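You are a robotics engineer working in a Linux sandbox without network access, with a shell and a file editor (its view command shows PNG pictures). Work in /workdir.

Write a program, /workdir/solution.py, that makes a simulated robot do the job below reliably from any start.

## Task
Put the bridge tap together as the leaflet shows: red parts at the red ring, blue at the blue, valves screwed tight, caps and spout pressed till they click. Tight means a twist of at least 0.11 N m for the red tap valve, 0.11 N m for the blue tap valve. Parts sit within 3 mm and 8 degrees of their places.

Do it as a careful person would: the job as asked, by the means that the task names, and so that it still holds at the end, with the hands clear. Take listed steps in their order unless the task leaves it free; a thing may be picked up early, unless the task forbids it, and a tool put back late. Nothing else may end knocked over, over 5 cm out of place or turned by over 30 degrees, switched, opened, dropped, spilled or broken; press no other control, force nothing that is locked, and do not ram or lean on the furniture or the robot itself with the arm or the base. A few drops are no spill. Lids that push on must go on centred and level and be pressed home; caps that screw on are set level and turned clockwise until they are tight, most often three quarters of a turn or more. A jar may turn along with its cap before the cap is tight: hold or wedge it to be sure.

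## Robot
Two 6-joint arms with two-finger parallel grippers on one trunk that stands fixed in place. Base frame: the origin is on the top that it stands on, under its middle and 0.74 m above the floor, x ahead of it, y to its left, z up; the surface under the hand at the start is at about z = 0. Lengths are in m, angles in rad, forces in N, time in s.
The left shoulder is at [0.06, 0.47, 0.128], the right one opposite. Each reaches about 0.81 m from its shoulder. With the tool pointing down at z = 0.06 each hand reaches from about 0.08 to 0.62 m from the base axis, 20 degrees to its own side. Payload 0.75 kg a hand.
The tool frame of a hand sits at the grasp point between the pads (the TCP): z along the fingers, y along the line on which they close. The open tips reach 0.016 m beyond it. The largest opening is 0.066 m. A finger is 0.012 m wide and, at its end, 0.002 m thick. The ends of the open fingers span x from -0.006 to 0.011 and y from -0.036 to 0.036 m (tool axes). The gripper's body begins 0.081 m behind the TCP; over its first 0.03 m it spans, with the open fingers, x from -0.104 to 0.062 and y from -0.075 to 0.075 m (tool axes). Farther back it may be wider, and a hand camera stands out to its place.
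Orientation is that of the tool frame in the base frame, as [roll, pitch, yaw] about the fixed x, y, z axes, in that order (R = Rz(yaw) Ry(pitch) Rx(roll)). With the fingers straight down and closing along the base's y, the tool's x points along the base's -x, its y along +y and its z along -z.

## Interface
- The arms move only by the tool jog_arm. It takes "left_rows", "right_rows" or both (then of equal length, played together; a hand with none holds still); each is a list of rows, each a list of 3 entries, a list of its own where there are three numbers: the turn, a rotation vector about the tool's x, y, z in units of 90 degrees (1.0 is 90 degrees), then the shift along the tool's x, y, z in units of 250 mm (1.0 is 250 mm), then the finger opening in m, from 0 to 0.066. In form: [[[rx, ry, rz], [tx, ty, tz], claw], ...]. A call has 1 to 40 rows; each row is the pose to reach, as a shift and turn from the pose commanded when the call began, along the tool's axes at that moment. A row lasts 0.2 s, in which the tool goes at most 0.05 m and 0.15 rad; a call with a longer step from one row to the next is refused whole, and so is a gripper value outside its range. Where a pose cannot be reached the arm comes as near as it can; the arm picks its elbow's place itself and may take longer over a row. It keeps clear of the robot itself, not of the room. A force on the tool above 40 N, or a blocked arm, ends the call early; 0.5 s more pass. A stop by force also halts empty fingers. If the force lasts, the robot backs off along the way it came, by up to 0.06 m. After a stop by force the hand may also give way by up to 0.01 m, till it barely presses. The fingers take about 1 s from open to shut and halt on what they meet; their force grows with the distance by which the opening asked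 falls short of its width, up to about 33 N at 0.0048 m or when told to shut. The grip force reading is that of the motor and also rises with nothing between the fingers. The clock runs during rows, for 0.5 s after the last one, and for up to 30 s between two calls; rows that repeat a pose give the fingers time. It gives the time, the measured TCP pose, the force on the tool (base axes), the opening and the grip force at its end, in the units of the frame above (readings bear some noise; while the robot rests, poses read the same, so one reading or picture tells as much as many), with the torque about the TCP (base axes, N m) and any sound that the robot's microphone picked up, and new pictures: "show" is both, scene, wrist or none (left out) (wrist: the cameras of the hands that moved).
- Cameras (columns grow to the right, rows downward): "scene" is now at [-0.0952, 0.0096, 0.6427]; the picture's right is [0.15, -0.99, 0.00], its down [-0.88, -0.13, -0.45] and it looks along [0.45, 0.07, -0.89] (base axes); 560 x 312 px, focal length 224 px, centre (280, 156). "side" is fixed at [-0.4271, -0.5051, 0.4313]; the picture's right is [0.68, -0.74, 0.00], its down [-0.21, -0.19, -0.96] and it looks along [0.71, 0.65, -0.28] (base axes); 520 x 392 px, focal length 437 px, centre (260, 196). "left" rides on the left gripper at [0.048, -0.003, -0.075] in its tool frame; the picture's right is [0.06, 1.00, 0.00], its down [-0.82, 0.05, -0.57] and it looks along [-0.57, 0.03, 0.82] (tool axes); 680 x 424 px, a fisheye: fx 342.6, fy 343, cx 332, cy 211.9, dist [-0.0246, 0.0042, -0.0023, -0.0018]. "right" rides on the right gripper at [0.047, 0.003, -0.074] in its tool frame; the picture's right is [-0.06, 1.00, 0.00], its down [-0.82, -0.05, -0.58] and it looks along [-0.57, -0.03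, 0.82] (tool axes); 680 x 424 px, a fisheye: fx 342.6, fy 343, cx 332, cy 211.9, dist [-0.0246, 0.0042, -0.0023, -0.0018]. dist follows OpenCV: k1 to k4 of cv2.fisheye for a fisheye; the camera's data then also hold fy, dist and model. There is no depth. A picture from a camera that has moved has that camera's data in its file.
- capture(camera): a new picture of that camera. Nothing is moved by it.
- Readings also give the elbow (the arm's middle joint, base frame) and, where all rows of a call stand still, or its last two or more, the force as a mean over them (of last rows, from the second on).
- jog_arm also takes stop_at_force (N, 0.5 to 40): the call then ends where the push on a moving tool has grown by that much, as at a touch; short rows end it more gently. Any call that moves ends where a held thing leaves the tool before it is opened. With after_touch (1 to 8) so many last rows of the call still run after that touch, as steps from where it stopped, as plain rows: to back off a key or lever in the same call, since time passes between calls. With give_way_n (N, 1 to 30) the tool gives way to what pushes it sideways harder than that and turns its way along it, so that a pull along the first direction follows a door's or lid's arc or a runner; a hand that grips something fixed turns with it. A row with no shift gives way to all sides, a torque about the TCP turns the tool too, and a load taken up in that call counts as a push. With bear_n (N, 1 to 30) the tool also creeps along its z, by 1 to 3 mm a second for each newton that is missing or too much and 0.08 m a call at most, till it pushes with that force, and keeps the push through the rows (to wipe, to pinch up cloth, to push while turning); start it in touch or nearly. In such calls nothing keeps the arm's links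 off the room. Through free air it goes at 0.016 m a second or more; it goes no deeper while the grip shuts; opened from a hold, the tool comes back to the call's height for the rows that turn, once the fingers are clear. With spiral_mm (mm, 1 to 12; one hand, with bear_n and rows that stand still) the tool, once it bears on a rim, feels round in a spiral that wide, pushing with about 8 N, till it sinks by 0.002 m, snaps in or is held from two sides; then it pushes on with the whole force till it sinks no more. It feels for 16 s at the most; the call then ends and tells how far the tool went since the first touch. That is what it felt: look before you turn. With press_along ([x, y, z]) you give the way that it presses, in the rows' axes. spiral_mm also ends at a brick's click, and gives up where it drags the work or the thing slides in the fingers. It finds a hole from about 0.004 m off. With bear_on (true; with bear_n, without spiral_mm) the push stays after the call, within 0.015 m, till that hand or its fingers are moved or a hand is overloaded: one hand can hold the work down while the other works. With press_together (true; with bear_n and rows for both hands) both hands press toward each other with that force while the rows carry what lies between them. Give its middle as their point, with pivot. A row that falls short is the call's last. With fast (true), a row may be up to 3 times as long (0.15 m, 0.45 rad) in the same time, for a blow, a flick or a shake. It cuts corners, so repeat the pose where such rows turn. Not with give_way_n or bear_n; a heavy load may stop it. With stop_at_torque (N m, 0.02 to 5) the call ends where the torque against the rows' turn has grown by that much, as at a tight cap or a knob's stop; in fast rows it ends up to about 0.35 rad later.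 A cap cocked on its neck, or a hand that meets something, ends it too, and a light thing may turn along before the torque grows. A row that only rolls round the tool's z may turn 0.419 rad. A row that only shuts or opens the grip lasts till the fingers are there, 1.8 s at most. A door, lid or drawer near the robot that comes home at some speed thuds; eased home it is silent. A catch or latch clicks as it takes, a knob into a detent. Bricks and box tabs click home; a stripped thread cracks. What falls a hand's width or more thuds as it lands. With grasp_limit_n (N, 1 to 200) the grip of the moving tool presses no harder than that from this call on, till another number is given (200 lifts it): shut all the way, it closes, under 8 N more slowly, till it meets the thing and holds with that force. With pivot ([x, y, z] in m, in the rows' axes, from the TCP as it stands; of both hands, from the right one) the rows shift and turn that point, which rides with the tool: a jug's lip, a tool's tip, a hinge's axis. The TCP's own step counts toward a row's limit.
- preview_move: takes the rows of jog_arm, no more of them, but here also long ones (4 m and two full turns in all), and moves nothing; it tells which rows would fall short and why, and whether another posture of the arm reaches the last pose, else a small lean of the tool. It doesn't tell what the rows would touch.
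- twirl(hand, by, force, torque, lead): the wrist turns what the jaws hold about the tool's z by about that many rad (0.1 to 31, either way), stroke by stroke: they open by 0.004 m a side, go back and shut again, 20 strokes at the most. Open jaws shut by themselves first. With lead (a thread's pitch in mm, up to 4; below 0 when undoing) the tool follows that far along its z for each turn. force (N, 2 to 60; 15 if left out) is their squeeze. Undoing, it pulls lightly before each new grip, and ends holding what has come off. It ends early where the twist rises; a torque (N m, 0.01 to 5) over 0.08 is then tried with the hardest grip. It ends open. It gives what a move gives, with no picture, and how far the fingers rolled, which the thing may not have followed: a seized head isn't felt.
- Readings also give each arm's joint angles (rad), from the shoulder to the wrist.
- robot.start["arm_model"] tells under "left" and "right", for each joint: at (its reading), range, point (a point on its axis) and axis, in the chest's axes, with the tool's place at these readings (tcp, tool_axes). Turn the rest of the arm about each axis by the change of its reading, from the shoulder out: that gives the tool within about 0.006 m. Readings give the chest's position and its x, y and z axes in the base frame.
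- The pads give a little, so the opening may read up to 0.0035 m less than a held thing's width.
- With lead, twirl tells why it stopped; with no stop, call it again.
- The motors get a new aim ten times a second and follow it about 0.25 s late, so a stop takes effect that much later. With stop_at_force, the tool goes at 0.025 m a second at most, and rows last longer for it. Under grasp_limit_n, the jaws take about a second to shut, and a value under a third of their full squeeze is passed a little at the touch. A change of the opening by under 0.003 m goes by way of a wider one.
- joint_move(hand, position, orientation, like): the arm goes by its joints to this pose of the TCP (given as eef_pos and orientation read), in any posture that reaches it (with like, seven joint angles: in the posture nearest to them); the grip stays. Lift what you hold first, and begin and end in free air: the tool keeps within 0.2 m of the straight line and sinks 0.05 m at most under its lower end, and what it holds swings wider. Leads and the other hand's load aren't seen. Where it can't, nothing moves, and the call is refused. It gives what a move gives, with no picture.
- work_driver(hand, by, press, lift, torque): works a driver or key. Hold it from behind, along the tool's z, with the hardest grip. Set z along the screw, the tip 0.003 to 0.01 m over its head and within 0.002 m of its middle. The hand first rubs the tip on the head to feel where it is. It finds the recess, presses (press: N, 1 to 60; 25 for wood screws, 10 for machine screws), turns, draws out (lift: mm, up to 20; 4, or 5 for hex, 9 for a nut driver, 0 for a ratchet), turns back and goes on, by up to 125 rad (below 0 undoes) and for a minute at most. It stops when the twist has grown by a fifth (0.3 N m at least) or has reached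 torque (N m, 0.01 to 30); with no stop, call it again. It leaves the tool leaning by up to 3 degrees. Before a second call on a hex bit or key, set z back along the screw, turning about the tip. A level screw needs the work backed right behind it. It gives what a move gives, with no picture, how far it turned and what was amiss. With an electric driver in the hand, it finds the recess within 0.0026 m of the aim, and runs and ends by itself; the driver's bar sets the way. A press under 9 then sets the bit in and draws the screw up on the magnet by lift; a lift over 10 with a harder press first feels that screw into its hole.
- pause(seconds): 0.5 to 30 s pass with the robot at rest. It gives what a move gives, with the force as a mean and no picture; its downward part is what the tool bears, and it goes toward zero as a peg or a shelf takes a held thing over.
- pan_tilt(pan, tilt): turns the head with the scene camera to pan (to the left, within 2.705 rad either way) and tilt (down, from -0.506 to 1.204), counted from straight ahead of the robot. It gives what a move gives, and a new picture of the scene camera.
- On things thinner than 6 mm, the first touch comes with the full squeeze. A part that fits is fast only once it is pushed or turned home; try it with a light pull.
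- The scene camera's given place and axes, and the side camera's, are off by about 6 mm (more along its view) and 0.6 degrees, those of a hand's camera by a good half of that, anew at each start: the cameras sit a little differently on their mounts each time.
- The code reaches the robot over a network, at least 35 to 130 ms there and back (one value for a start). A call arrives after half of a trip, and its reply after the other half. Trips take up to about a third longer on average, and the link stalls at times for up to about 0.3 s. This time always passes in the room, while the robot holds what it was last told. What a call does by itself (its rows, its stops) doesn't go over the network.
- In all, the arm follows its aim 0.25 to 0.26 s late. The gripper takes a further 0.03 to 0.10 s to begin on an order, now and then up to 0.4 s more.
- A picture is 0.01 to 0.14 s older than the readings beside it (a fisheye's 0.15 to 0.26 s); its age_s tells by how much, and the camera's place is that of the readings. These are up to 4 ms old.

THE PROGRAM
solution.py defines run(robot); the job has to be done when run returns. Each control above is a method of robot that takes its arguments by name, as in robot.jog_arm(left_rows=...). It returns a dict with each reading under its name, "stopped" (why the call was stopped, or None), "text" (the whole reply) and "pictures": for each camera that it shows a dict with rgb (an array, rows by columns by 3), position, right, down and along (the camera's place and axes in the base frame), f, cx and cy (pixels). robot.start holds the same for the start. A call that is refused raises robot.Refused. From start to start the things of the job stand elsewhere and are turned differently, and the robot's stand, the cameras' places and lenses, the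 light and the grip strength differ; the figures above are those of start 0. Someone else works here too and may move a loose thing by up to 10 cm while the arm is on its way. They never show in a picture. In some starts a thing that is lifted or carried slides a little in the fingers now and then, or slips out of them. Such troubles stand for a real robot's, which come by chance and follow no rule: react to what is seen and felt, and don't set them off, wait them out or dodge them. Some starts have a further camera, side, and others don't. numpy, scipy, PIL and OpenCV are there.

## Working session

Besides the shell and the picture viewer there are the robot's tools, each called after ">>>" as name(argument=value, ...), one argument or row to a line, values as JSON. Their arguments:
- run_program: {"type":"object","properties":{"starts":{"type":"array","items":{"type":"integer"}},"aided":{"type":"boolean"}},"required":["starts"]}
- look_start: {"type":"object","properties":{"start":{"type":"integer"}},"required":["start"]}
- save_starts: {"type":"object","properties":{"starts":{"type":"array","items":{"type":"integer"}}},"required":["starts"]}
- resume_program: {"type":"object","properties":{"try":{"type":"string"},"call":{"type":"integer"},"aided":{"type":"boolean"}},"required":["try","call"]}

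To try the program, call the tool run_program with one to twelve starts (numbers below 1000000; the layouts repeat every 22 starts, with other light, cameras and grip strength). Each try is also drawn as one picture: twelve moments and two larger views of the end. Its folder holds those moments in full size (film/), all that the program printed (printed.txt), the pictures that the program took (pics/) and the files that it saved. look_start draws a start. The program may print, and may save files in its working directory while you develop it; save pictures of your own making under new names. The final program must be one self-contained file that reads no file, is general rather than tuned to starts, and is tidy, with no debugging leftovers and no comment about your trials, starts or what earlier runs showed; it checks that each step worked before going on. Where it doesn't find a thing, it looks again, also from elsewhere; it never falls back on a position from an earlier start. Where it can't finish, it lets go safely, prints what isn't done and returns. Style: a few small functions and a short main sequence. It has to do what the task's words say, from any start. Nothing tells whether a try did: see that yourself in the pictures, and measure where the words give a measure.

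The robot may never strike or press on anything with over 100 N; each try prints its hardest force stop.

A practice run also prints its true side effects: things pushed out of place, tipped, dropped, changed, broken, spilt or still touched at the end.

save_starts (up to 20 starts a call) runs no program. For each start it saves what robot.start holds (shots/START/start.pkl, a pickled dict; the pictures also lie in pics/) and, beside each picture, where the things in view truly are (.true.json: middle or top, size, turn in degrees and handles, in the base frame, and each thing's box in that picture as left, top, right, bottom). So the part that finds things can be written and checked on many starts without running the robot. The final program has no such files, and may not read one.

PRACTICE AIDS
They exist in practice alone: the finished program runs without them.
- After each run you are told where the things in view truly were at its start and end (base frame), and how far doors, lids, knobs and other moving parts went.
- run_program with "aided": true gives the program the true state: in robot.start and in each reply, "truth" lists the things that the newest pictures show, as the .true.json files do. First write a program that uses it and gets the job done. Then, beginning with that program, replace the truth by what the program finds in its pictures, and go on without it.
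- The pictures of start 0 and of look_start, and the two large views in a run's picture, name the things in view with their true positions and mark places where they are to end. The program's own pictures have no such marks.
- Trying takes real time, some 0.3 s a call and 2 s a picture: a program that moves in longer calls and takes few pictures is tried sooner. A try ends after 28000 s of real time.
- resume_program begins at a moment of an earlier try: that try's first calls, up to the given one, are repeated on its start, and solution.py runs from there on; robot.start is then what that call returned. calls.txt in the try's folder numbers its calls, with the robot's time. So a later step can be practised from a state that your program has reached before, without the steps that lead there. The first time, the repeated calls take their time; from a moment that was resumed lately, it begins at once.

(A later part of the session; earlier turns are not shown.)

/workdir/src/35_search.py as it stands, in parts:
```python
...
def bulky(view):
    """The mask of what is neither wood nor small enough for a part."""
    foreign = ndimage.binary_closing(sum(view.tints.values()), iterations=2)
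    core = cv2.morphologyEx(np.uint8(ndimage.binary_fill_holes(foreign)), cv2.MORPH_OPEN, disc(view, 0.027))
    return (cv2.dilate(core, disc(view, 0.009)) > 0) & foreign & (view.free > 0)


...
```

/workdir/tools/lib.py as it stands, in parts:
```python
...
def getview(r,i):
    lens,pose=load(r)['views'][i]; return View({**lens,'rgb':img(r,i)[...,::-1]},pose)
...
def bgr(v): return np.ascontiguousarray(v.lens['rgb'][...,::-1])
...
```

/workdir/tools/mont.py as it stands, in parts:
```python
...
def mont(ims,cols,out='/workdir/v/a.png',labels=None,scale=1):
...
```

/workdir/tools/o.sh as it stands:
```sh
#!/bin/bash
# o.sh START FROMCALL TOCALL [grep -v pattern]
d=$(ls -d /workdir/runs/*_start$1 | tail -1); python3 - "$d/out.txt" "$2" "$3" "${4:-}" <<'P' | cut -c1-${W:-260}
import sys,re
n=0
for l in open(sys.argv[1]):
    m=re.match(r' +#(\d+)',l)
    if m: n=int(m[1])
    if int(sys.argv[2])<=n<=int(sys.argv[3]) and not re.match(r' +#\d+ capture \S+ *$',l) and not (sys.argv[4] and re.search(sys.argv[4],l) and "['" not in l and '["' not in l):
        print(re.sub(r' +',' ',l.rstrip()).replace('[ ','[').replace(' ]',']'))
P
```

```bash
cd /workdir; tools/o.sh 57 1 40 | cut -c1-260
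```

```text
 #1 t1 joint l 0 [342.7 80.6 229.4] lag [-0.4 0.6 1.1] F [-7.5 9.5 -7.8] Tz 0.01 w65.9
 #2 t4 l 15 [317.1 469.4 302.6] lag [-0.5 -0.6 1.8] F [9.4 -0.4 5.4] Tz 0.01 w65.9
 fit find_mount tap L1 q0.84 [-0.8 -2.8 -1.5] lean 0.2@-68 yaw -0.1 chg [-0.8 -2.8 -1.5] [0.2 0.1 -0.1]
 #4 t6 joint r 0 [357.2 -214.4 230.1] lag [-0.1 -0.1 0.2] F [1.3 2.6 0.3] Tz 0.02 w65.9
 #5 t8 r 11 [318.1 -469.1 301.7] lag [0.5 0.9 0.9] F [8.2 1. 5.] Tz 0.02 w65.9
 fit find_mount tap R1 q0.87 [3.5 -3.6 1.6] lean 0.1@-132 yaw -0.0 chg [3.5 -3.6 1.6] [0.1 -0.1 -0.]
== install blue valve
== survey
 #7 pan_tilt S1
 fit survey SPOUT S1 q0.46 [380.9 -425.2 16.8] lean 0.2@-163 yaw -97.9 chg [-0.1 0. -0.2] [0. 0. -0.1] TRUE d[3.9 1. 2.6] yaw -98.0 tilt 0 z 0.014
 #8 t42 l 16 [243. 43.7 208.5] lag [0.3 2.7 -1.9] F [-0.4 2.6 2.6] Tz -0.01 w65.9
 fit measure_body BODY L2 q0.63 [261.5 -29.6 -5.3] lean 2.6@-4 yaw -118.0 chg [-1.7 -0.1 3.5] [0.2 1.1 -4.6] TRUE d[0.6 4.2 -5.3] yaw -122.0 tilt 0 z 0.0
 #10 t46 l 14 [216.1 -33.5 165.7] lag [0.3 -0.1 -0.9] F [-1.2 17.4 -4.] Tz -0.14 w65.9
 fit measure_body BODY L3 q0.66 [270.6 -33.9 2.2] lean 1.4@158 yaw -120.2 chg [5.5 1.5 -1.6] [0.3 -1.3 -0.6] TRUE d[6.6 0.6 2.3] yaw -122.0 tilt 0 z 0.0
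 #12 t53 l 24 [309.1 -2.1 165.7] lag [-0.2 -0.2 -0.8] F [-6.8 8.6 -0.7] Tz -0.02 w65.9
 fit measure_body BODY L4 q0.64 [265.5 -36.2 1.8] lean 0.5@82 yaw -121.8 chg [-1.3 0.4 -0.5] [-0.2 -0.3 0.2] TRUE d[2.6 -1.8 1.9] yaw -122.0 tilt 0 z 0.0
 #14 t62 l 35 [267.6 -6.2 177.6] lag [0.2 1.4 1.] F [9.4 -16.6 2.5] Tz -0.06 w65.9
 fit measure_body BODY L5 q0.64 [267.3 -35.6 -1.6] lean 0.3@117 yaw -121.2 chg [-1.2 1.2 1.7] [0.2 0.2 -0.2] TRUE d[4.2 -1.4 -1.5] yaw -122.0 tilt 0 z 0.0
 #16 t68 l 17 [317. 469.7 305.] lag [-0.4 -0.4 1.5] F [9.7 -0.4 5.7] Tz 0.02 w65.9
 #17 t72 r 15 [255.8 -74.7 225.1] lag [0.8 -2.3 0.1] F [-4.5 -8.2 -3.2] Tz 0.0 w65.9
 fit measure_body BODY R2 q0.60 [254.7 -9.8 5.9] lean 4.0@-82 yaw -122.4 chg [6.4 8.6 -0.8] [-1.5 -3.6 1.3] TRUE d[-7.9 20.9 5.9] yaw -122.0 tilt 0 z 0.0
 #19 t77 r 16 [211.9 -20.5 165.8] lag [-0.2 -0. -0.7] F [-1.5 -14.4 -3.7] Tz 0.1 w65.9
 fit measure_body BODY R3 q0.65 [263.1 -37.6 0.9] lean 0.4@57 yaw -121.9 chg [-2.1 1.9 -0.3] [0.4 0.1 -0.2] TRUE d[0.3 -3.3 1.] yaw -122.0 tilt 0 z 0.0
 #21 t84 r 27 [304.3 -68.1 166.8] lag [-0.7 -1.2 0.3] F [4.7 5.8 -1.9] Tz -0.09 w65.9
 fit measure_body BODY R4 q0.55 [260.4 -37.2 -0.6] lean 0.1@-66 yaw -122.0 chg [-0. 2.4 0.9] [0.1 -0.1 0.] TRUE d[-2.6 -3.3 -0.5] yaw -122.0 tilt 0 z 0.0
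 #23 t93 r 35 [262.8 -36. 179.5] lag [1.1 0.2 -0.5] F [-4.9 -11.8 -4.8] Tz 0.0 w65.9
 fit measure_body BODY R5 q0.53 [262.7 -38.3 -2.7] lean 0.6@106 yaw -122.5 chg [1.6 0. 2.7] [-0.2 -0.6 0.4] TRUE d[-0.4 -3.8 -2.6] yaw -122.0 tilt 0 z 0.0
 #25 t98 r 18 [410.1 -537.1 136.6] lag [-1.3 1.8 0.3] F [10.4 -1. 1.9] Tz -0.02 w65.9
 #27 t104 r 21 [449.5 -576.4 136.4] lag [0.7 -0.1 0.2] F [-10.9 4.3 -2.6] Tz -0.06 w65.9
 #29 t110 r 16 [304.6 -388.2 154.2] lag [17.8 -21.3 17.9] F [15.3 -18.8 29.6] Tz 0.47 w62.7
 #31 t112 r 23 [305.3 -389.7 153.7] lag [-27.1 -56. 17.4] F [9.4 1.6 3.6] Tz -0.02 w65.3 ['stopped in row 4 (right hand): the force on the tool passed its limit at 40 N (the readings are from after the stop); the commanded pose is now the measured one']
 #32 t113 joint r 0 [304.9 -390.2 153.4] lag [-0.4 -0.5 -0.3] F [-1. 0.4 -2.8] Tz 0.02 w62.2
 #33 t118 r 22 [336.2 -343.4 145.7] lag [3.7 -9.7 9.5] F [-13.3 -16.2 16.3] Tz 0.91 w65.9
 #35 t125 r 23 [344.1 -349.6 140.3] lag [9.2 -15.7 4.] F [14.7 -5.1 5.4] Tz -0.2 w64.5
 #37 t131 r 23 [392.4 -333.2 136.2] lag [1. 0.7 -0.] F [-10.1 -2.6 -2.4] Tz -0.04 w65.9
 #39 t138 r 25 [319.5 -470.9 303.] lag [0.4 -0.7 0.8] F [1.6 0.4 -5.2] Tz -0.01 w65.9
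 #40 t141 l 14 [103.7 206.3 137.1] lag [0.3 0.9 0.8] F [2.2 -8.4 2.2] Tz 0.02 w65.9
```

```bash
cd /workdir; tools/o.sh 49 1 125 '^ +#' | cut -c1-240; grep -n "SPOUT" runs/021_start49/out.txt | cut -c1-200 | head -20
```

```text
 fit find_mount tap L1 q0.86 [-1.7 -0.8 -5.] lean 0.1@56 yaw 0.0 chg [-1.7 -0.8 -5.] [-0.1 0. 0.]
 fit find_mount tap R1 q0.84 [4.9 -3.4 -3.7] lean 0.2@63 yaw 0.1 chg [4.9 -3.4 -3.7] [-0.2 0.1 0.1]
== install blue valve
== survey
 fit survey SPOUT S1 q0.43 [379.5 -395.5 14.6] lean 0.2@-136 yaw -97.8 chg [0.2 -0.2 -0.2] [0. 0. -0.1] TRUE d[-2.5 5.4 0.4] yaw -98.0 tilt 0 z 0.014
 fit measure_body BODY L2 q0.58 [267.3 -30.8 -2.] lean 1.7@-150 yaw -94.0 chg [-7.3 0.5 3.5] [-1.5 0.3 0.6] TRUE d[10.1 2.6 -1.9] yaw -94.0 tilt 0 z 0.0
 fit measure_body BODY L3 q0.60 [257.5 -38.4 7.2] lean 1.1@151 yaw -93.5 chg [1.5 -1.2 -6.2] [0.3 -0.9 -0.5] TRUE d[0.7 -4. 7.3] yaw -94.0 tilt 0 z 0.0
 fit measure_body BODY L4 q0.62 [255.3 -38.5 -1.5] lean 0.3@-147 yaw -95.3 chg [0.6 -3.1 0.5] [-0.1 0.3 0.1] TRUE d[-0.9 -4.6 -1.4] yaw -94.0 tilt 0 z 0.0
 fit measure_body BODY L5 q0.53 [253.8 -42.8 1.9] lean 0.2@155 yaw -95.5 chg [-0.8 -1.3 -1.2] [0.2 -0.1 0.4] TRUE d[-2.4 -8.7 2.] yaw -94.0 tilt 0 z 0.0
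 fit measure_body BODY R2 q0.62 [262.3 -28. -1.7] lean 1.3@-149 yaw -95.2 chg [-4.9 1.8 4.6] [0.8 -1. -0.2] TRUE d[5.4 5.5 -1.6] yaw -94.0 tilt 0 z 0.0
 fit measure_body BODY R3 q0.63 [255.6 -37.4 4.1] lean 0.8@-173 yaw -95.5 chg [2.1 -0.3 -3.6] [-0.1 -0.7 0.5] TRUE d[-1.1 -3.4 4.2] yaw -94.0 tilt 0 z 0.0
 fit measure_body BODY R4 q0.62 [255. -34.5 0.3] lean 0.1@91 yaw -95.0 chg [-2.5 -1.3 0.8] [-0. 0.1 0.1] TRUE d[-1. -0.4 0.4] yaw -94.0 tilt 0 z 0.0
 fit measure_body BODY R5 q0.60 [257.3 -37.1 -2.2] lean 0.7@120 yaw -95.2 chg [2.4 -2. 2.2] [-0.3 -0.6 0.4] TRUE d[1.1 -2.6 -2.1] yaw -94.0 tilt 0 z 0.0
 RECOG R12 R13 red h16 cap [222. -177.9 22.] lean 179.5@101 yaw -179.8 q0.35 TRUE d[-0.1 -0.9 -2.8] yaw -24.0 tilt 0 z 0.009 |CAP 179 q0.35 e5033 |CAP 179 q0.35 e5027 |CAP 140 q0.33 e4671 |CAP 90 q0.40 e4561
 RECOG R14 R15 blue h8 cap [435.3 -162.1 3.5] lean 0.0@149 yaw 0.3 q0.46 TRUE d[-1.7 -3.2 3.2] yaw 86.0 tilt 0 z 0.0 |CAP 87 q0.45 e6434 |CAP 0 q0.42 e6403 |CAP 0 q0.41 e6375 |CAP 89 q0.38 e5558
 RECOG L6 L7 grey h24 cross head [236.2 160.5 11.2] lean 0.0@10 yaw 25.0 q0.41 TRUE d[0.2 0.5 2.2] yaw 71.0 tilt 0 z 0.009 |HEAD 1 q0.41 e1196 |HEAD 1 q0.41 e1181 |HEAD 7 q0.36 e1106 |HEAD 8 q0.39 e1067
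 RECOG L8 L9 grey h28 shroud [331.5 195. 9.9] lean 0.0@49 yaw 0.2 q0.35 TRUE d[-0.4 -0.1 0.9] yaw 139.0 tilt 0 z 0.009 |SHROUD 8 q0.37 e2526 |SHROUD 1 q0.36 e2514 |SHROUD 1 q0.36 e2511 |SHROUD 10 q0.34 e2274
 RECOG L12 L13 red h40 valve [497.3 275.9 -3.9] lean 0.5@-166 yaw 0.0 q0.49 TRUE d[0. -1.3 -3.9] yaw 138.0 tilt 0 z 0.0 |VALVE 0 q0.49 e11793 |VALVE 0 q0.49 e11754 |CAP 177 q0.41 e7363 |CAP 177 q0.41 e7357
 RECOG L14 L15 grey h26 shroud [236.9 359.2 7.8] lean 0.0@80 yaw 0.4 q0.38 TRUE d[1.1 1.1 -1.2] yaw 162.0 tilt 0 z 0.009 |SHROUD 1 q0.42 e3060 |SHROUD 2 q0.41 e3045 |SHROUD 1 q0.37 e2885 |SHROUD 8 q0.34 e2536
 RECOG L16 L17 grey h24 cross head [318. 395.4 8.9] lean 0.0@-144 yaw 40.0 q0.37 TRUE d[0. -0.6 -0.1] yaw -94.0 tilt 0 z 0.009 |HEAD 7 q0.36 e1159 |HEAD 0 q0.36 e1144 |HEAD 1 q0.36 e1138 |HEAD 13 q0.30 e997
 fit measure_fixture BOARD L18 L19 q0.43 [320.1 276.4 -2.2] lean 1.0@-153 yaw -91.1 chg [2.2 -3.9 0.3] [1. 0.5 -1.]
== look_around
12:   fit survey SPOUT S1 q0.43 [ 379.5 -395.5   14.6] lean 0.2@-136 yaw -97.8 chg [ 0.2 -0.2 -0.2] [ 0.   0.  -0.1] TRUE d[-2.5  5.4  0.4] yaw -98.0 tilt 0 z 0.014
254:   fit survey SPOUT S2 q0.27 [ 363.  -357.8   16.4] lean 0.1@6 yaw -95.0 chg [-0.2  0.4  0.2] [-0.  -0.  -0.1] TRUE d[  1.  -13.2   7.4] yaw -109.0 tilt 8 z 0.001
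692:   fit survey SPOUT S3 q0.37 [ 450.4 -281.2   12.3] lean 0.1@-177 yaw -49.3 chg [-0.  -0.2 -0.1] [0.  0.  0.1] TRUE d[ 14.9 -60.    3.2] yaw -120.0 tilt 7 z 0.002
697:   fit measure_fixture SPOUT_ON_STAND R109 R110 q0.21 [ 447.3 -286.3   16.6] lean 1.1@151 yaw -50.9 chg [ 1.8 -5.9  4.1] [ 0.3 -1.  -1.5] 
751:   fit survey SPOUT S4 q0.37 [ 450.2 -281.4   11.6] lean 0.2@173 yaw -49.3 chg [-0.1 -0.4 -0.4] [ 0. -0.  0.] TRUE d[ 14.7 -60.2   2.4] yaw -120.0 tilt 7 z 0.002
756:   fit measure_fixture SPOUT_ON_STAND R115 R116 q0.23 [ 446.9 -286.6   17.5] lean 1.1@134 yaw -50.2 chg [ 1.6 -6.3  5.5] [ 0.  -1.  -0.9] 
810:   fit survey SPOUT S5 q0.37 [ 450.1 -280.9   13. ] lean 0.2@-152 yaw -49.0 chg [ 0.2 -0.4 -0. ] [0.  0.  0.1] TRUE d[ 14.7 -60.    3.8] yaw -120.0 tilt 7 z 0.002
815:   fit measure_fixture SPOUT_ON_STAND R121 R122 q0.23 [ 446.5 -285.7   16.6] lean 1.0@139 yaw -50.2 chg [ 1.5 -6.2  3.6] [ 0.  -1.  -1.1] 
869:   fit survey SPOUT S6 q0.37 [ 450.5 -281.4   12.1] lean 0.1@-174 yaw -49.3 chg [-0.  -0.2 -0.2] [ 0.  -0.   0.1] TRUE d[ 14.9 -60.2   2.9] yaw -120.0 tilt 7 z 0.002
874:   fit measure_fixture SPOUT_ON_STAND R127 R128 q0.20 [ 447.3 -286.7   16.7] lean 1.8@134 yaw -51.2 chg [ 1.9 -6.   4.4] [ 0.1 -1.7 -1.8] 
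```

```bash
cd /workdir; tools/o.sh 49 125 350 | cut -c1-220
```

```text
 #126 t443 l 14 [483.8 283.7 193.1] lag [1.2 0.1 0.] F [-13.3 3.2 -3.8] Tz 0.09 w66.0
 #128 t448 l 16 [397.2 416.6 213.8] lag [-1. -0.2 0.7] F [11. -1. 3.5] Tz -0.01 w66.0
 #130 t452 l 16 [417.2 298.8 192.7] lag [-0.2 -0.9 -0.3] F [-9.3 7.6 -4.3] Tz -0.13 w66.0
 #132 t457 l 14 [317.1 471.2 301.6] lag [0.2 -0.3 -0.2] F [6.2 -0.7 2.1] Tz 0.03 w66.0
 #133 t459 r 8 [388. -397.5 136.5] lag [-0.4 -2. 0.2] F [0.5 0.1 5.6] Tz 0.01 w66.0
 #135 t464 r 21 [428. -368.7 142.5] lag [2.2 -10.7 6.2] F [-13.7 -11.8 6.6] Tz 0.73 w66.0
 #137 t471 r 21 [403.9 -355.7 140.3] lag [2.1 1.9 4.1] F [10.8 5.3 4.7] Tz -0.16 w66.0
 #139 t476 r 21 [455.3 -366.3 136.5] lag [1.2 -0.4 0.3] F [-12.6 -2.1 -2.7] Tz -0.06 w66.0
 #141 t482 r 21 [367.5 -373.1 154.] lag [-1.1 -0.6 -0.2] F [10.2 3. 0.4] Tz -0.01 w66.0
 #143 t488 r 21 [406.7 -334.6 153.9] lag [0.7 0.4 -0.4] F [-9.7 -5.8 -3.7] Tz 0.05 w66.0
 #145 t494 r 23 [408.5 -293.7 137.] lag [-0.4 -0.1 0.7] F [10.3 5.9 0.] Tz 0.0 w66.0
 #147 t499 r 19 [423.9 -247.9 137.1] lag [0.2 0. 0.8] F [-9.1 -8.6 -3.] Tz 0.06 w66.0
 #149 t506 r 21 [221.7 -271.1 137.4] lag [-0.2 -0.2 1.1] F [4.8 5.7 2.] Tz 0.01 w66.0
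 #151 t511 r 23 [238.9 -216.3 136.9] lag [-0.5 0.9 0.6] F [-4.4 -8.7 -3.] Tz 0.0 w66.0
 #153 t519 r 22 [483.7 -257.4 204.2] lag [-0.7 -0.1 0.1] F [-10.3 -5.2 -3.3] Tz -0.01 w66.0
 #155 t523 r 17 [435.7 -169.6 130.3] lag [-1.2 -2. -3.1] F [-6.3 -11.2 -0.6] Tz 0.18 w66.0
 #157 t530 r 23 [-60.7 -236. 136.8] lag [0.2 -1. 0.5] F [-3.9 6.3 1.2] Tz 0.0 w66.0
 #159 t535 r 21 [-52.6 -182.3 136.2] lag [-0.1 0.4 -0.] F [2.2 -8.9 -1.6] Tz -0.03 w66.0
 #161 t546 r 37 [413.6 -196.3 187.1] lag [-0. 0.3 2.4] F [-4. -4.1 0.9] Tz -0.16 w66.0
 #163 t550 r 16 [489.4 -302.3 155.5] lag [-1.5 -0.9 -3.6] F [-3.6 0.3 2.3] Tz 0.1 w66.0
 #165 t555 r 14 [492.2 -169. 217.9] lag [-1. 0.3 0.4] F [-5.9 -6.1 -1.5] Tz -0.03 w66.0
 #167 t558 r 12 [496.2 -246. 159.] lag [-0.1 -0.6 -0.] F [-9.1 -4.1 0.] Tz 0.15 w66.0
 #169 t563 r 12 [467. -170.4 205.6] lag [-0. 0. -0.4] F [-9.2 -10.3 -5.7] Tz 0.14 w66.0
 #171 t566 r 9 [455.2 -232. 182.5] lag [-0.6 0.5 -0.9] F [10.2 6.2 0.5] Tz 0.03 w66.0
 RECOG R48 R49 red h70 None |VALVE 83 q0.19 e687 |VALVE 106 q0.22 e642 |CAP 0 q0.31 e205 |CAP 0 q0.30 e199
 #173 t572 r 5 [450.6 -168.9 186.7] lag [0.2 -0.2 -0.] F [-8.8 -9.2 -4.8] Tz 0.03 w66.0
 #175 t575 r 12 [422.8 -82.5 132.5] lag [-0.8 0.1 -0.9] F [-6.5 -13. -0.7] Tz 0.16 w66.0
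 #177 t580 r 11 [438.1 -64.7 155.] lag [0.1 -0.3 -1.1] F [10.7 14.5 0.6] Tz -0.03 w66.0
 #179 t583 r 9 [392.7 -20.3 132.1] lag [0.3 0.4 -1.4] F [-5.1 -13.2 -0.7] Tz 0.13 w66.0
 #181 t589 r 17 [316.6 -471.9 302.5] lag [-1.1 -0.6 0.7] F [6.8 1.1 3.5] Tz -0.01 w66.0
 #182 t592 l 14 [397.2 124.8 124.4] lag [-1.6 -0.8 -1.] F [-1.8 1.9 1.2] Tz 0.03 w66.0
 #184 t597 l 14 [377.4 60.5 124.3] lag [-0.4 -0.8 -1.] F [-6.4 14.8 -1.3] Tz -0.12 w66.0
 #186 t603 l 13 [379.6 151.2 135.] lag [-1.3 2.2 -1.1] F [-0.3 0.3 3.4] Tz 0.06 w66.0
 #188 t608 l 16 [379.4 59.6 135.3] lag [-1.5 -2.1 -0.7] F [-7.8 16.8 -3.] Tz -0.15 w66.0
 RECOG L34 L35 blue h0 valve [437.6 108. 6.8] lean 99.7@-44 yaw 135.1 q0.24 TRUE d[24.8 -24.9 -41.2] yaw 167.0 tilt 0 z 0.0 |VALVE 99 q0.24 e2177 |CAP 0 q0.27 e645 |CAP 92 q0.29 e532 |VALVE 0 q0.24 e0
 #190 t618 l 16 [289.6 110.1 136.8] lag [-0.3 0.7 0.5] F [6.4 -11. 0.6] Tz -0.05 w66.0
 #192 t623 l 18 [335.9 94.4 136.7] lag [0.4 -0.2 0.5] F [-10.3 10.4 -3.2] Tz 0.02 w66.0
 #194 t630 l 21 [376.9 150.4 124.9] lag [-0.2 0.4 -0.5] F [8.9 -9.3 0.5] Tz 0.08 w66.0
 #196 t635 l 16 [376.1 81.3 126.2] lag [-1.1 -1.1 0.9] F [-3.6 7.9 0.5] Tz 0.07 w66.0
 #198 t641 l 15 [437.6 173.8 185.8] lag [-0.8 0.7 -0.9] F [7.1 -5.9 -1.6] Tz 0.0 w66.0
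 #200 t645 l 13 [410.5 84.8 134.9] lag [-1.1 -2.2 1.5] F [-3.9 6.2 1.] Tz 0.04 w66.0
 #202 t650 l 14 [446.9 153.6 206.9] lag [-0.1 0.2 2.8] F [-4.2 4.3 -0.4] Tz 0.04 w66.0
 #204 t656 l 16 [484.5 232.6 134.] lag [-0.6 1.2 0.6] F [0.8 1. 5.5] Tz -0.15 w66.0
 #206 t662 l 15 [398. 163.3 124.1] lag [-1.2 0.1 -1.2] F [0.1 0.7 4.7] Tz 0.09 w66.0
 #208 t667 l 14 [389.4 110.1 126.] lag [-1.5 -1.5 0.7] F [0.7 -2. 4.3] Tz 0.16 w66.0
 #210 t673 l 13 [343.1 215.6 135.3] lag [-0.5 1.3 -1.] F [-1.2 2.5 2.1] Tz -0.07 w66.0
 #212 t679 l 21 [395.8 205.4 135.6] lag [-0. -0.6 -0.6] F [-11.9 6.9 -3.8] Tz 0.04 w66.0
 PLAN cost 45.2 left [310. 466. 12.8] lean 80.0@120 yaw 120.0 cpu 17
== pick left valve [437.6 108. 6.8] lean 99.7@-44 yaw 135.1 grasp z33 az15 tilt130
 #214 t704 l 23 [434.4 94.7 50.7] lag [-1. 1.5 -0.3] F [-6.9 9.1 2.9] Tz 0.1 w40.0
 fit pick VALVE L48 q0.25 [439.5 106.5 5.2] lean 99.8@-44 yaw 135.3 chg [1.1 0.2 2.7] [0.1 0.1 -0.] TRUE d[26.7 -25.4 -42.8] yaw 167.0 tilt 1 z 0.0
 #216 t706 l 5 [450. 87. 27.7] lag [-0. 0.5 -0.9] F [-7.9 9.3 1.6] Tz 0.08 w40.0
 #217 t708 l 6 [456.1 79.3 23.8] lag [-6.6 -2.1 16.1] F [4. -5.1 -0.1] Tz 0.01 w40.0 ['stopped in row 5 (left hand): the force on the tool passed its limit at 40 N (the readings are from after the stop); the commanded po
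PRINT Trouble: the left hand was held up.
== recover
 #218 t709 l 1 [457.9 79.4 27.] lag [1.8 0.1 3.2] F [-1.9 3.9 -2.2] Tz -0.02 w56.0
 #219 t711 l 8 [434.1 88.4 78.1] lag [1.9 -1.7 9.5] F [9.3 -10.6 -4.5] Tz -0.16 w56.0
== install blue valve
== survey
 #220 t712 joint l 0 [434.5 87.8 78.7] lag [0.4 -0.6 0.6] F [4.9 -5.3 0.5] Tz 0.08 w56.0
 #221 t716 l 17 [315.8 472.7 302.8] lag [-1.1 1.2 1.] F [-0.9 -1.2 -6.4] Tz 0.06 w56.0
 #222 pan_tilt S2
 fit survey SPOUT S2 q0.27 [363. -357.8 16.4] lean 0.1@6 yaw -95.0 chg [-0.2 0.4 0.2] [-0. -0. -0.1] TRUE d[1. -13.2 7.4] yaw -109.0 tilt 8 z 0.001
 #223 t746 r 8 [368.8 -419.2 136.9] lag [-2.1 -0.4 0.6] F [0.5 -0.3 5.4] Tz -0.03 w66.0
 #225 t752 r 21 [417. -444.2 136.1] lag [-1. -1.4 -0.1] F [-10.4 -0.1 -3.3] Tz -0.05 w66.0
 #227 t757 r 18 [353.9 -384.5 137.3] lag [0.4 -6.9 1.1] F [8.4 -0.8 0.7] Tz 0.13 w65.5
 #229 t763 r 21 [389.3 -339.3 143.7] lag [-1.7 0.8 7.4] F [-12.6 -6.2 8.7] Tz 0.45 w66.0
 #231 t771 r 28 [168.1 -215.4 137.5] lag [-0.9 -1.2 1.2] F [1.8 4.6 1.4] Tz -0.02 w66.0
 #233 t776 r 21 [160.6 -161.6 137.4] lag [-0.1 0.4 1.1] F [-1.5 -6.5 -1.4] Tz -0.02 w66.0
 RECOG R58 R59 red h14 cap [178.1 -205.1 16.7] lean 179.3@-53 yaw 179.9 q0.46 TRUE d[-0.9 -1.2 0.9] yaw 38.0 tilt 180 z 0.0 |CAP 179 q0.46 e6675 |CAP 179 q0.46 e6664 |CAP 79 q0.38 e5309 |CAP 85 q0.33 e4721
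 #235 t786 r 16 [399.7 -168.7 136.8] lag [-1. -0.8 0.6] F [-7.5 -6.9 -2.3] Tz -0.01 w66.0
 #237 t790 r 14 [378.4 -116.3 125.5] lag [0.2 0.4 0.2] F [-6.4 -12.6 -1.7] Tz 0.12 w66.0
 RECOG R60 R61 blue h10 cap [440.2 -152.4 3.] lean 0.0@69 yaw -0.6 q0.51 TRUE d[-1.7 -3.5 2.8] yaw 66.0 tilt 0 z 0.0 |CAP 0 q0.50 e6083 |CAP 0 q0.49 e6048 |CAP 92 q0.43 e5587 |CAP 88 q0.37 e4795
 #239 t799 r 14 [316.4 -473. 302.9] lag [-1.3 -1.7 1.1] F [8.8 0.4 5.5] Tz -0.01 w66.0
 #240 t802 l 13 [221. 194.4 136.3] lag [-1.6 2. 0.1] F [1.5 -1.5 4.2] Tz 0.03 w66.0
 #242 t808 l 21 [270.3 167.7 136.3] lag [0.6 -0.8 0.1] F [-5.8 6.7 -0.3] Tz -0.05 w66.0
 RECOG L49 L50 grey h24 cross head [235.7 160.8 11.1] lean 0.0@16 yaw 25.1 q0.37 TRUE d[-0.3 0.8 2.1] yaw 71.0 tilt 0 z 0.009 |HEAD 1 q0.38 e985 |HEAD 1 q0.38 e983 |HEAD 7 q0.32 e929 |HEAD 177 q0.35 e740
 #244 t824 l 23 [311.8 219.5 136.2] lag [-0.2 0.7 -0.1] F [6.9 -8.6 1.1] Tz 0.0 w66.0
 #246 t829 l 21 [365.1 210.1 135.8] lag [0.8 -0.4 -0.4] F [-6.8 5.7 -1.] Tz -0.03 w66.0
 RECOG L51 L52 grey h28 shroud [331.3 195.1 9.7] lean 0.0@138 yaw 0.3 q0.40 TRUE d[-0.6 -0. 0.7] yaw 139.0 tilt 0 z 0.009 |SHROUD 0 q0.40 e2711 |SHROUD 0 q0.40 e2705 |SHROUD 7 q0.38 e2623 |SHROUD 8 q0.35 e2423
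 #248 t847 l 25 [489.3 299.9 137.3] lag [-0.7 1.3 1.] F [1.1 -0.8 5.] Tz 0.02 w66.0
 #250 t852 l 16 [527.9 318.2 135.7] lag [0.6 0.5 -0.5] F [-15.6 3.7 -3.1] Tz 0.02 w66.0
 #252 t857 l 16 [467. 287.6 158.6] lag [-0.4 1.1 0.3] F [14.1 -5.6 1.8] Tz -0.01 w66.0
 #254 t862 l 19 [513.5 301.6 160.7] lag [0.5 0.3 2.4] F [-5.5 2.2 2.3] Tz -0.04 w66.0
 RECOG L55 L56 red h40 valve [495.4 276.3 -2.4] lean 0.9@-25 yaw 0.1 q0.44 TRUE d[-1. -1. -2.4] yaw 138.0 tilt 0 z 0.0 |VALVE 0 q0.44 e11059 |VALVE 0 q0.42 e10865 |CAP 0 q0.49 e8002 |CAP 0 q0.49 e7948
 #256 t871 l 16 [212.3 382.3 137.3] lag [-1.4 -1.1 1.] F [3.2 -2.2 2.6] Tz -0.02 w66.0
 #258 t876 l 21 [237.4 335.2 136.8] lag [-0.3 -1.1 0.6] F [-5.2 4.8 -3.9] Tz 0.03 w66.0
 RECOG L57 L58 grey h28 shroud [237. 358.7 8.4] lean 0.0@66 yaw -0.5 q0.38 TRUE d[1.1 0.6 -0.6] yaw 162.0 tilt 0 z 0.009 |SHROUD 2 q0.42 e3030 |SHROUD 2 q0.42 e3023 |SHROUD 0 q0.38 e2912 |SHROUD 7 q0.35 e2650
 #260 t893 l 18 [285.3 406.2 136.7] lag [-0.6 -0.6 0.5] F [7.7 -1.8 2.5] Tz 0.02 w66.0
 #262 t898 l 21 [323.4 369. 136.2] lag [0. -0.4 -0.1] F [-8. 4. -2.5] Tz -0.01 w66.0
 RECOG L59 L60 grey h24 cross head [318.1 395.1 9.8] lean 0.0@-135 yaw 39.6 q0.38 TRUE d[0.1 -0.9 0.8] yaw -94.0 tilt 0 z 0.009 |HEAD 8 q0.37 e1146 |HEAD 0 q0.37 e1109 |HEAD 0 q0.37 e1104 |HEAD 10 q0.33 e1023
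 #264 t915 l 21 [360.9 339. 233.7] lag [-1.2 0.3 1.9] F [1.5 -1.4 -3.4] Tz 0.05 w66.0
 #266 t920 l 16 [438.6 414.8 213.] lag [-0.2 0.3 -0.5] F [-10.6 -1. -5.7] Tz 0.11 w66.0
 fit measure_fixture BOARD L61 L62 q0.43 [319.7 276.2 -2.7] lean 1.1@-163 yaw -91.1 chg [2.6 -4.4 -0.3] [1.1 0.4 -1.]
== look_around
 #268 t926 l 19 [317. 470.5 302.1] lag [0.1 -1. 0.3] F [8.1 -0.1 3.4] Tz -0.04 w66.0
 #269 t929 r 15 [212.5 -67.6 213.8] lag [-0.1 0.3 0.6] F [-3.6 -11. -4.4] Tz -0.06 w66.0
 #271 t934 r 16 [319.5 -121.9 193.6] lag [0.8 -0.6 0.5] F [-6.5 -5. -0.6] Tz 0.04 w66.0
 #273 t938 r 11 [132.8 -301.4 215.7] lag [-0.4 0.3 2.5] F [3.5 5.2 3.8] Tz 0.01 w66.0
 #275 t943 r 19 [255.7 -250.7 193.7] lag [0.2 -0.7 0.6] F [-8.7 -5.2 -4.1] Tz -0.08 w66.0
 #277 t949 r 19 [133.6 -86.2 214.7] lag [0.4 -1.1 1.5] F [1.1 2.2 -3.2] Tz -0.04 w66.0
 #279 t953 r 16 [251.3 -66.3 194.1] lag [1. -0.3 1.] F [-5.7 -5.8 -1.8] Tz 0.0 w66.0
 #281 t960 r 25 [316.7 -471.7 303.1] lag [-1. -0.4 1.3] F [9.4 0.7 4.9] Tz 0.05 w66.0
 #282 t963 l 13 [132.9 234.8 214.2] lag [-0.3 -0.3 1.1] F [3.4 -7.5 4.7] Tz 0.03 w66.0
 #284 t969 l 23 [194.3 150.5 214.] lag [0.3 -0.8 0.9] F [-4.5 10.2 -4.8] Tz 0.03 w66.0
 #286 t975 l 20 [149.5 454.4 213.3] lag [-0.5 -0. 0.2] F [3.8 0.1 3.8] Tz 0.06 w66.0
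 #288 t981 l 26 [133. 348.5 213.8] lag [-0.2 0.3 0.6] F [-1.2 6.5 -5.5] Tz 0.02 w66.0
 #290 t986 l 14 [317.1 472.2 303.4] lag [0.2 0.7 1.7] F [-6.7 -0.5 -7.2] Tz -0.01 w66.0
 #291 t988 r 9 [254.8 -283.1 213.5] lag [-1.2 -1.1 0.3] F [6.2 5.6 4.7] Tz -0.04 w66.0
 #293 t993 r 19 [385.8 -312.9 193.4] lag [0.5 -0.9 0.3] F [-8. -1.6 -2.] Tz 0.05 w66.0
 #295 t998 r 14 [284.3 -87. 215.] lag [1.1 -1.9 1.9] F [3.4 4.1 -3.2] Tz 0.0 w66.0
 #297 t1003 r 14 [386. -96.2 193.4] lag [0.6 -0.9 0.3] F [-14.7 -11.9 -5.8] Tz -0.15 w66.0
 #299 t1009 r 24 [316.4 -473.1 302.9] lag [-1.3 -1.8 1.1] F [0.9 -0.4 4.1] Tz 0.0 w66.0
 #300 t1012 l 11 [266.2 227.7 212.8] lag [-1.8 0.3 -0.3] F [-0.6 1.4 2.7] Tz 0.06 w66.0
 #302 t1017 l 16 [386. 244.8 193.4] lag [0.7 -0.5 0.3] F [-11.5 4.8 -5.3] Tz 0.1 w66.0
 #304 t1022 l 21 [248.3 417.8 214.1] lag [0. 0.9 0.9] F [5.8 -0.1 5.3] Tz -0.04 w66.0
 #306 t1028 l 23 [332. 355. 213.4] lag [0. -1. 0.2] F [-5.4 3.7 -3.6] Tz -0.04 w66.0
 #308 t1034 l 21 [316.6 471.3 302.5] lag [-0.3 -0.2 0.8] F [-0.1 -0.2 -6.2] Tz -0.01 w66.0
 #309 t1037 r 9 [405.1 -284.8 212.8] lag [-0.8 -2.8 -0.4] F [0.6 0.2 4.3] Tz 0.01 w66.0
 #311 t1041 r 16 [387.6 -165. 193.2] lag [-0.4 -0.3 0.2] F [-5.8 -9.2 -1.9] Tz 0.12 w66.0
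 #313 t1046 r 19 [387.5 -120.3 193.2] lag [-0.5 -1.6 0.2] F [9.7 11.2 2.4] Tz 0.04 w66.0
 #315 t1050 r 12 [298.6 -34.6 160.] lag [-1.4 -1.2 -1.] F [-3.3 -12.7 -2.5] Tz 0.16 w66.0
 #317 t1055 r 16 [317.2 -471.6 302.7] lag [-0.6 -0.4 0.9] F [8.9 -0.1 3.8] Tz -0.04 w66.0
 #318 t1058 l 11 [405.7 215.8 212.7] lag [-0.3 0.5 -0.5] F [-8.1 7.1 -3.7] Tz 0.02 w66.0
 #320 t1063 l 14 [482.4 283.6 192.9] lag [-0.2 -0. -0.1] F [-13.9 2.9 -5.1] Tz 0.11 w66.0
 #322 t1068 l 16 [396.8 417.3 212.8] lag [-1.4 0.5 -0.3] F [11. -1. 3.8] Tz -0.01 w66.0
 #324 t1072 l 16 [416.5 298.8 193.] lag [-0.9 -0.9 -0.] F [-8.3 7.4 -4.4] Tz -0.14 w66.0
 #326 t1076 l 14 [316.3 471.6 302.5] lag [-0.6 0.1 0.8] F [5.6 0. 1.5] Tz 0.01 w66.0
 #327 t1079 r 9 [423.3 -357.1 140.4] lag [3.2 -7.2 4.1] F [1.3 -3.2 9.] Tz 0.03 w65.5
 #329 t1084 r 22 [465. -321.7 149.2] lag [7.4 -9.2 12.9] F [-1.9 -5.4 12.2] Tz -0.01 w65.1
 #331 t1090 r 21 [406.3 -318.2 159.7] lag [-1.3 -1.4 1.4] F [10.6 5.9 1.1] Tz -0.01 w66.0
 #333 t1095 r 18 [453.5 -333.1 158.4] lag [0.1 -1.4 0.2] F [-11.4 -2.1 -3.5] Tz -0.09 w66.0
 #335 t1100 r 19 [407.8 -313.2 136.7] lag [-1.5 -2.3 0.4] F [0.3 -0.5 3.6] Tz -0.01 w66.0
 #337 t1105 r 19 [455. -327.7 136.9] lag [-0.1 -1.9 0.7] F [-11.8 -3.2 -3.2] Tz 0.01 w66.0
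 #339 t1110 r 18 [383.9 -349.9 159.6] lag [9.4 -20.7 5.3] F [15. -4.6 6.4] Tz -0.25 w64.6
 #341 t1115 r 21 [412.2 -296.5 159.5] lag [0.3 -4.8 5.2] F [-10.3 -8. 1.8] Tz 0.26 w66.0
 #343 t1122 r 21 [410.5 -269.8 137.2] lag [-1.2 -0.4 1.] F [-2. -1.6 1.6] Tz 0.02 w66.0
 #345 t1125 r 18 [415.9 -264.6 199.8] lag [-41.8 50.4 74.5] F [9. 3.1 7.3] Tz 0.1 w66.0 ['stopped in row 12 (right hand): the force on the tool passed its limit at 41 N (the readings are from after the stop); the command
 #346 t1126 joint r 0 [415.9 -264.5 199.9] lag [-0. 0.1 0.1] F [6.7 2.8 3.6] Tz 0.12 w66.0
 #347 t1128 r 9 [437.7 -275.6 180.6] lag [-20.1 39.4 55.3] F [7.4 -1.6 -0.4] Tz 0.14 w66.0 ['stopped in row 6 (right hand): the force on the tool passed its limit at 41 N (the readings are from after the stop); the comma
 #348 t1128 joint r 0 [436.6 -276.1 185.4] lag [-1.1 -0.5 4.7] F [-7.7 -3. -1.9] Tz -0.15 w66.0
 #349 t1130 r 6 [457.9 -316. 125.6] lag [0.2 -1. 0.3] F [0.5 0. 2.3] Tz -0.02 w66.0
```

```bash
cd /workdir/tools; cat > s1.py <<'E'
from lib import *
ims=[]
for r in sys.argv[1:]:
    v=getview(r,'S1'); im=bgr(v); t=v.tints; m=np.zeros_like(im)
    m[t['grey']]=(160,160,160); m[t['red']]=(0,0,255); m[t['blue']]=(255,0,0); m[bulky(v)]//=2
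    ims+=[im,m]
mont(ims,2,scale=1.38)
E
python3 s1.py 49 57; cat mont.py
```

```text
import sys,cv2,numpy as np
def mont(ims,cols,out='/workdir/v/a.png',labels=None,scale=1):
    ims=[cv2.imread(i) if isinstance(i,str) else i.copy() for i in ims]
    if scale!=1: ims=[cv2.resize(i,None,fx=scale,fy=scale,interpolation=cv2.INTER_CUBIC if scale>1 else cv2.INTER_AREA) for i in ims]
    h=max(i.shape[0] for i in ims); w=max(i.shape[1] for i in ims)
    rows=-(-len(ims)//cols); M=np.zeros((rows*h,cols*w,3),np.uint8)
    for k,i in enumerate(ims):
        i=np.ascontiguousarray(i)
        if labels: cv2.putText(i,str(labels[k]),(3,13),0,0.45,(0,255,255),1,cv2.LINE_AA)
        M[k//cols*h:k//cols*h+i.shape[0],k%cols*w:k%cols*w+i.shape[1]]=i
    cv2.imwrite(out,M)
if __name__=='__main__':
    mont(sys.argv[3:],int(sys.argv[1]),scale=float(sys.argv[2]),labels=[a.split('/')[-1] for a in sys.argv[3:]])
```

View /workdir/v/a.png

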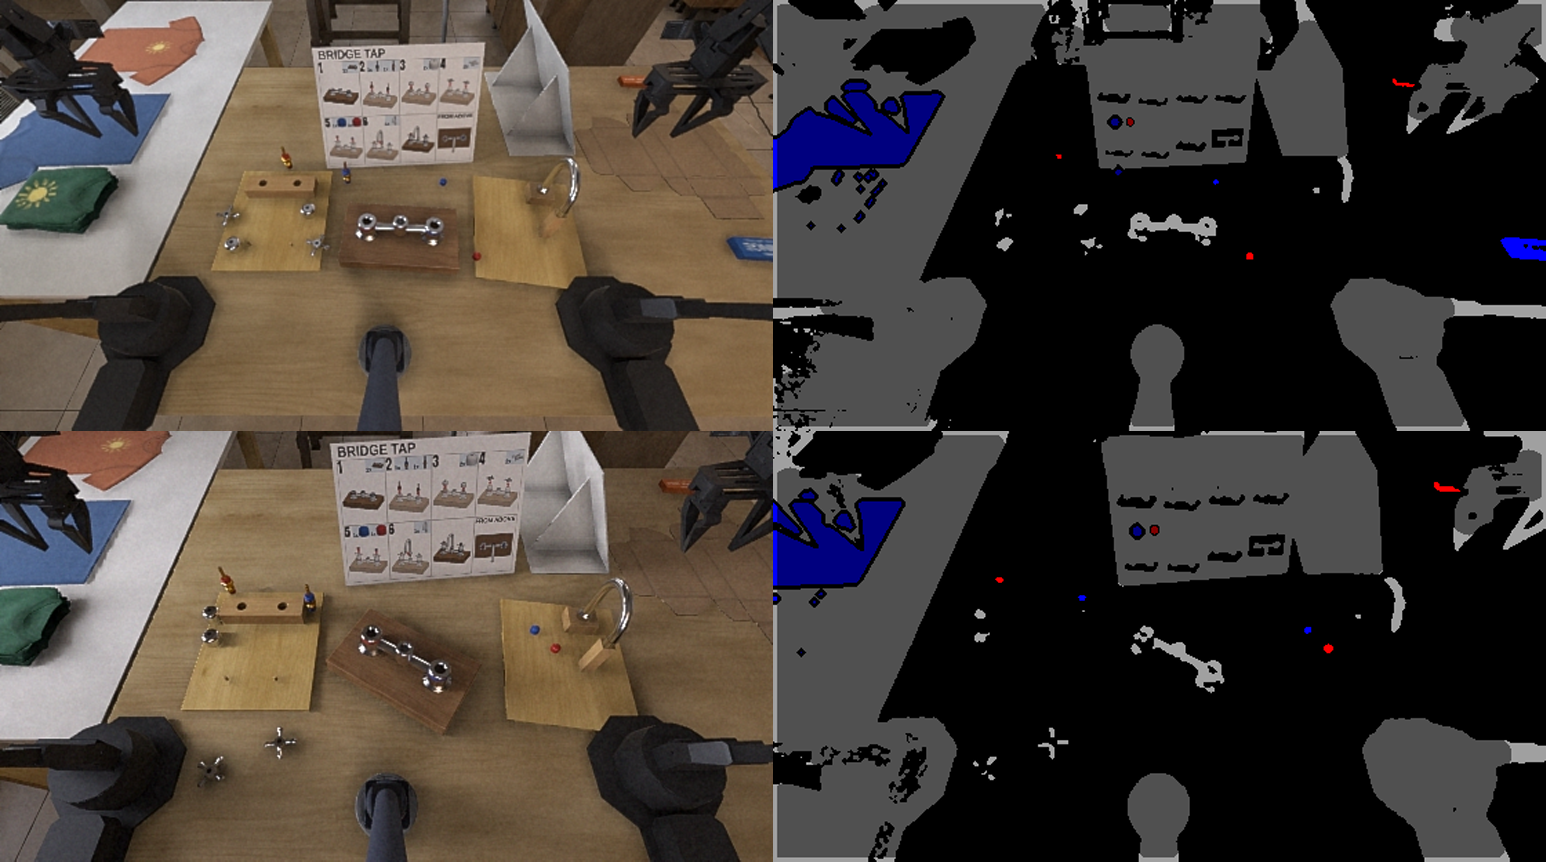

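```bash
cd /workdir; for d in runs/020* runs/021*; do echo $d $(stat -c %y $d/solution.py | cut -c12-19) $(stat -c %y $d/pics/000_scene.png | cut -c12-19) $(stat -c %y $d/log.pkl | cut -c12-19) $(stat -c %y $d/film.png | cut -c12-19) $(tail -1 $d/out.txt) calls $(wc -l < $d/calls.txt) pics $(ls $d/pics/*.png | wc -l) $(ls $d/film | tail -1); done; nproc; free -g; tail -3 runs/021_start57/calls.txt | cut -c1-200
```

```text
runs/020_start23 03:30:46 00:00:00 03:34:22 00:00:00 cpu 4.622875340999999 calls 94 pics 34 11_151s.png
runs/020_start25 03:31:44 00:00:00 03:36:11 00:00:00 cpu 5.8192785780000005 calls 126 pics 40 11_214s.png
runs/020_start28 03:29:46 00:00:00 03:34:50 00:00:00 cpu 5.258712961 calls 124 pics 39 11_207s.png
runs/020_start31 03:29:44 00:00:00 03:34:43 00:00:00 cpu 5.062706149 calls 116 pics 38 11_200s.png
runs/020_start33 03:30:33 00:00:00 03:34:34 00:00:00 cpu 4.859970806 calls 102 pics 36 11_170s.png
runs/020_start38 03:30:46 00:00:00 03:34:59 00:00:00 cpu 5.256011685 calls 114 pics 37 11_189s.png
runs/020_start39 03:31:34 00:00:00 03:36:13 00:00:00 cpu 6.175461577 calls 131 pics 42 11_225s.png
runs/020_start41 03:30:41 00:00:00 03:35:02 00:00:00 cpu 4.915271601 calls 114 pics 37 11_191s.png
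runs/020_start42 03:29:45 00:00:00 03:35:02 00:00:00 cpu 5.945806956 calls 126 pics 40 11_214s.png
runs/020_start43 03:29:41 00:00:00 03:35:07 00:00:00 cpu 5.778543197 calls 124 pics 39 11_219s.png
runs/021_start49 04:10:56 00:00:00 04:50:08 00:00:00 cpu 901.43299931 calls 770 pics 292 11_2519s.png
runs/021_start57 04:10:55 00:00:00 05:16:59 00:00:00 cpu 1390.53702007 calls 1300 pics 516 11_4206s.png
2
               total        used        free      shared  buff/cache   available
Mem:               3           0           3           0           0           3
Swap:              0           0           0
1298 4199.9 s capture
1299 4206.0 s jog_arm
1300 4206.1 s capture
```

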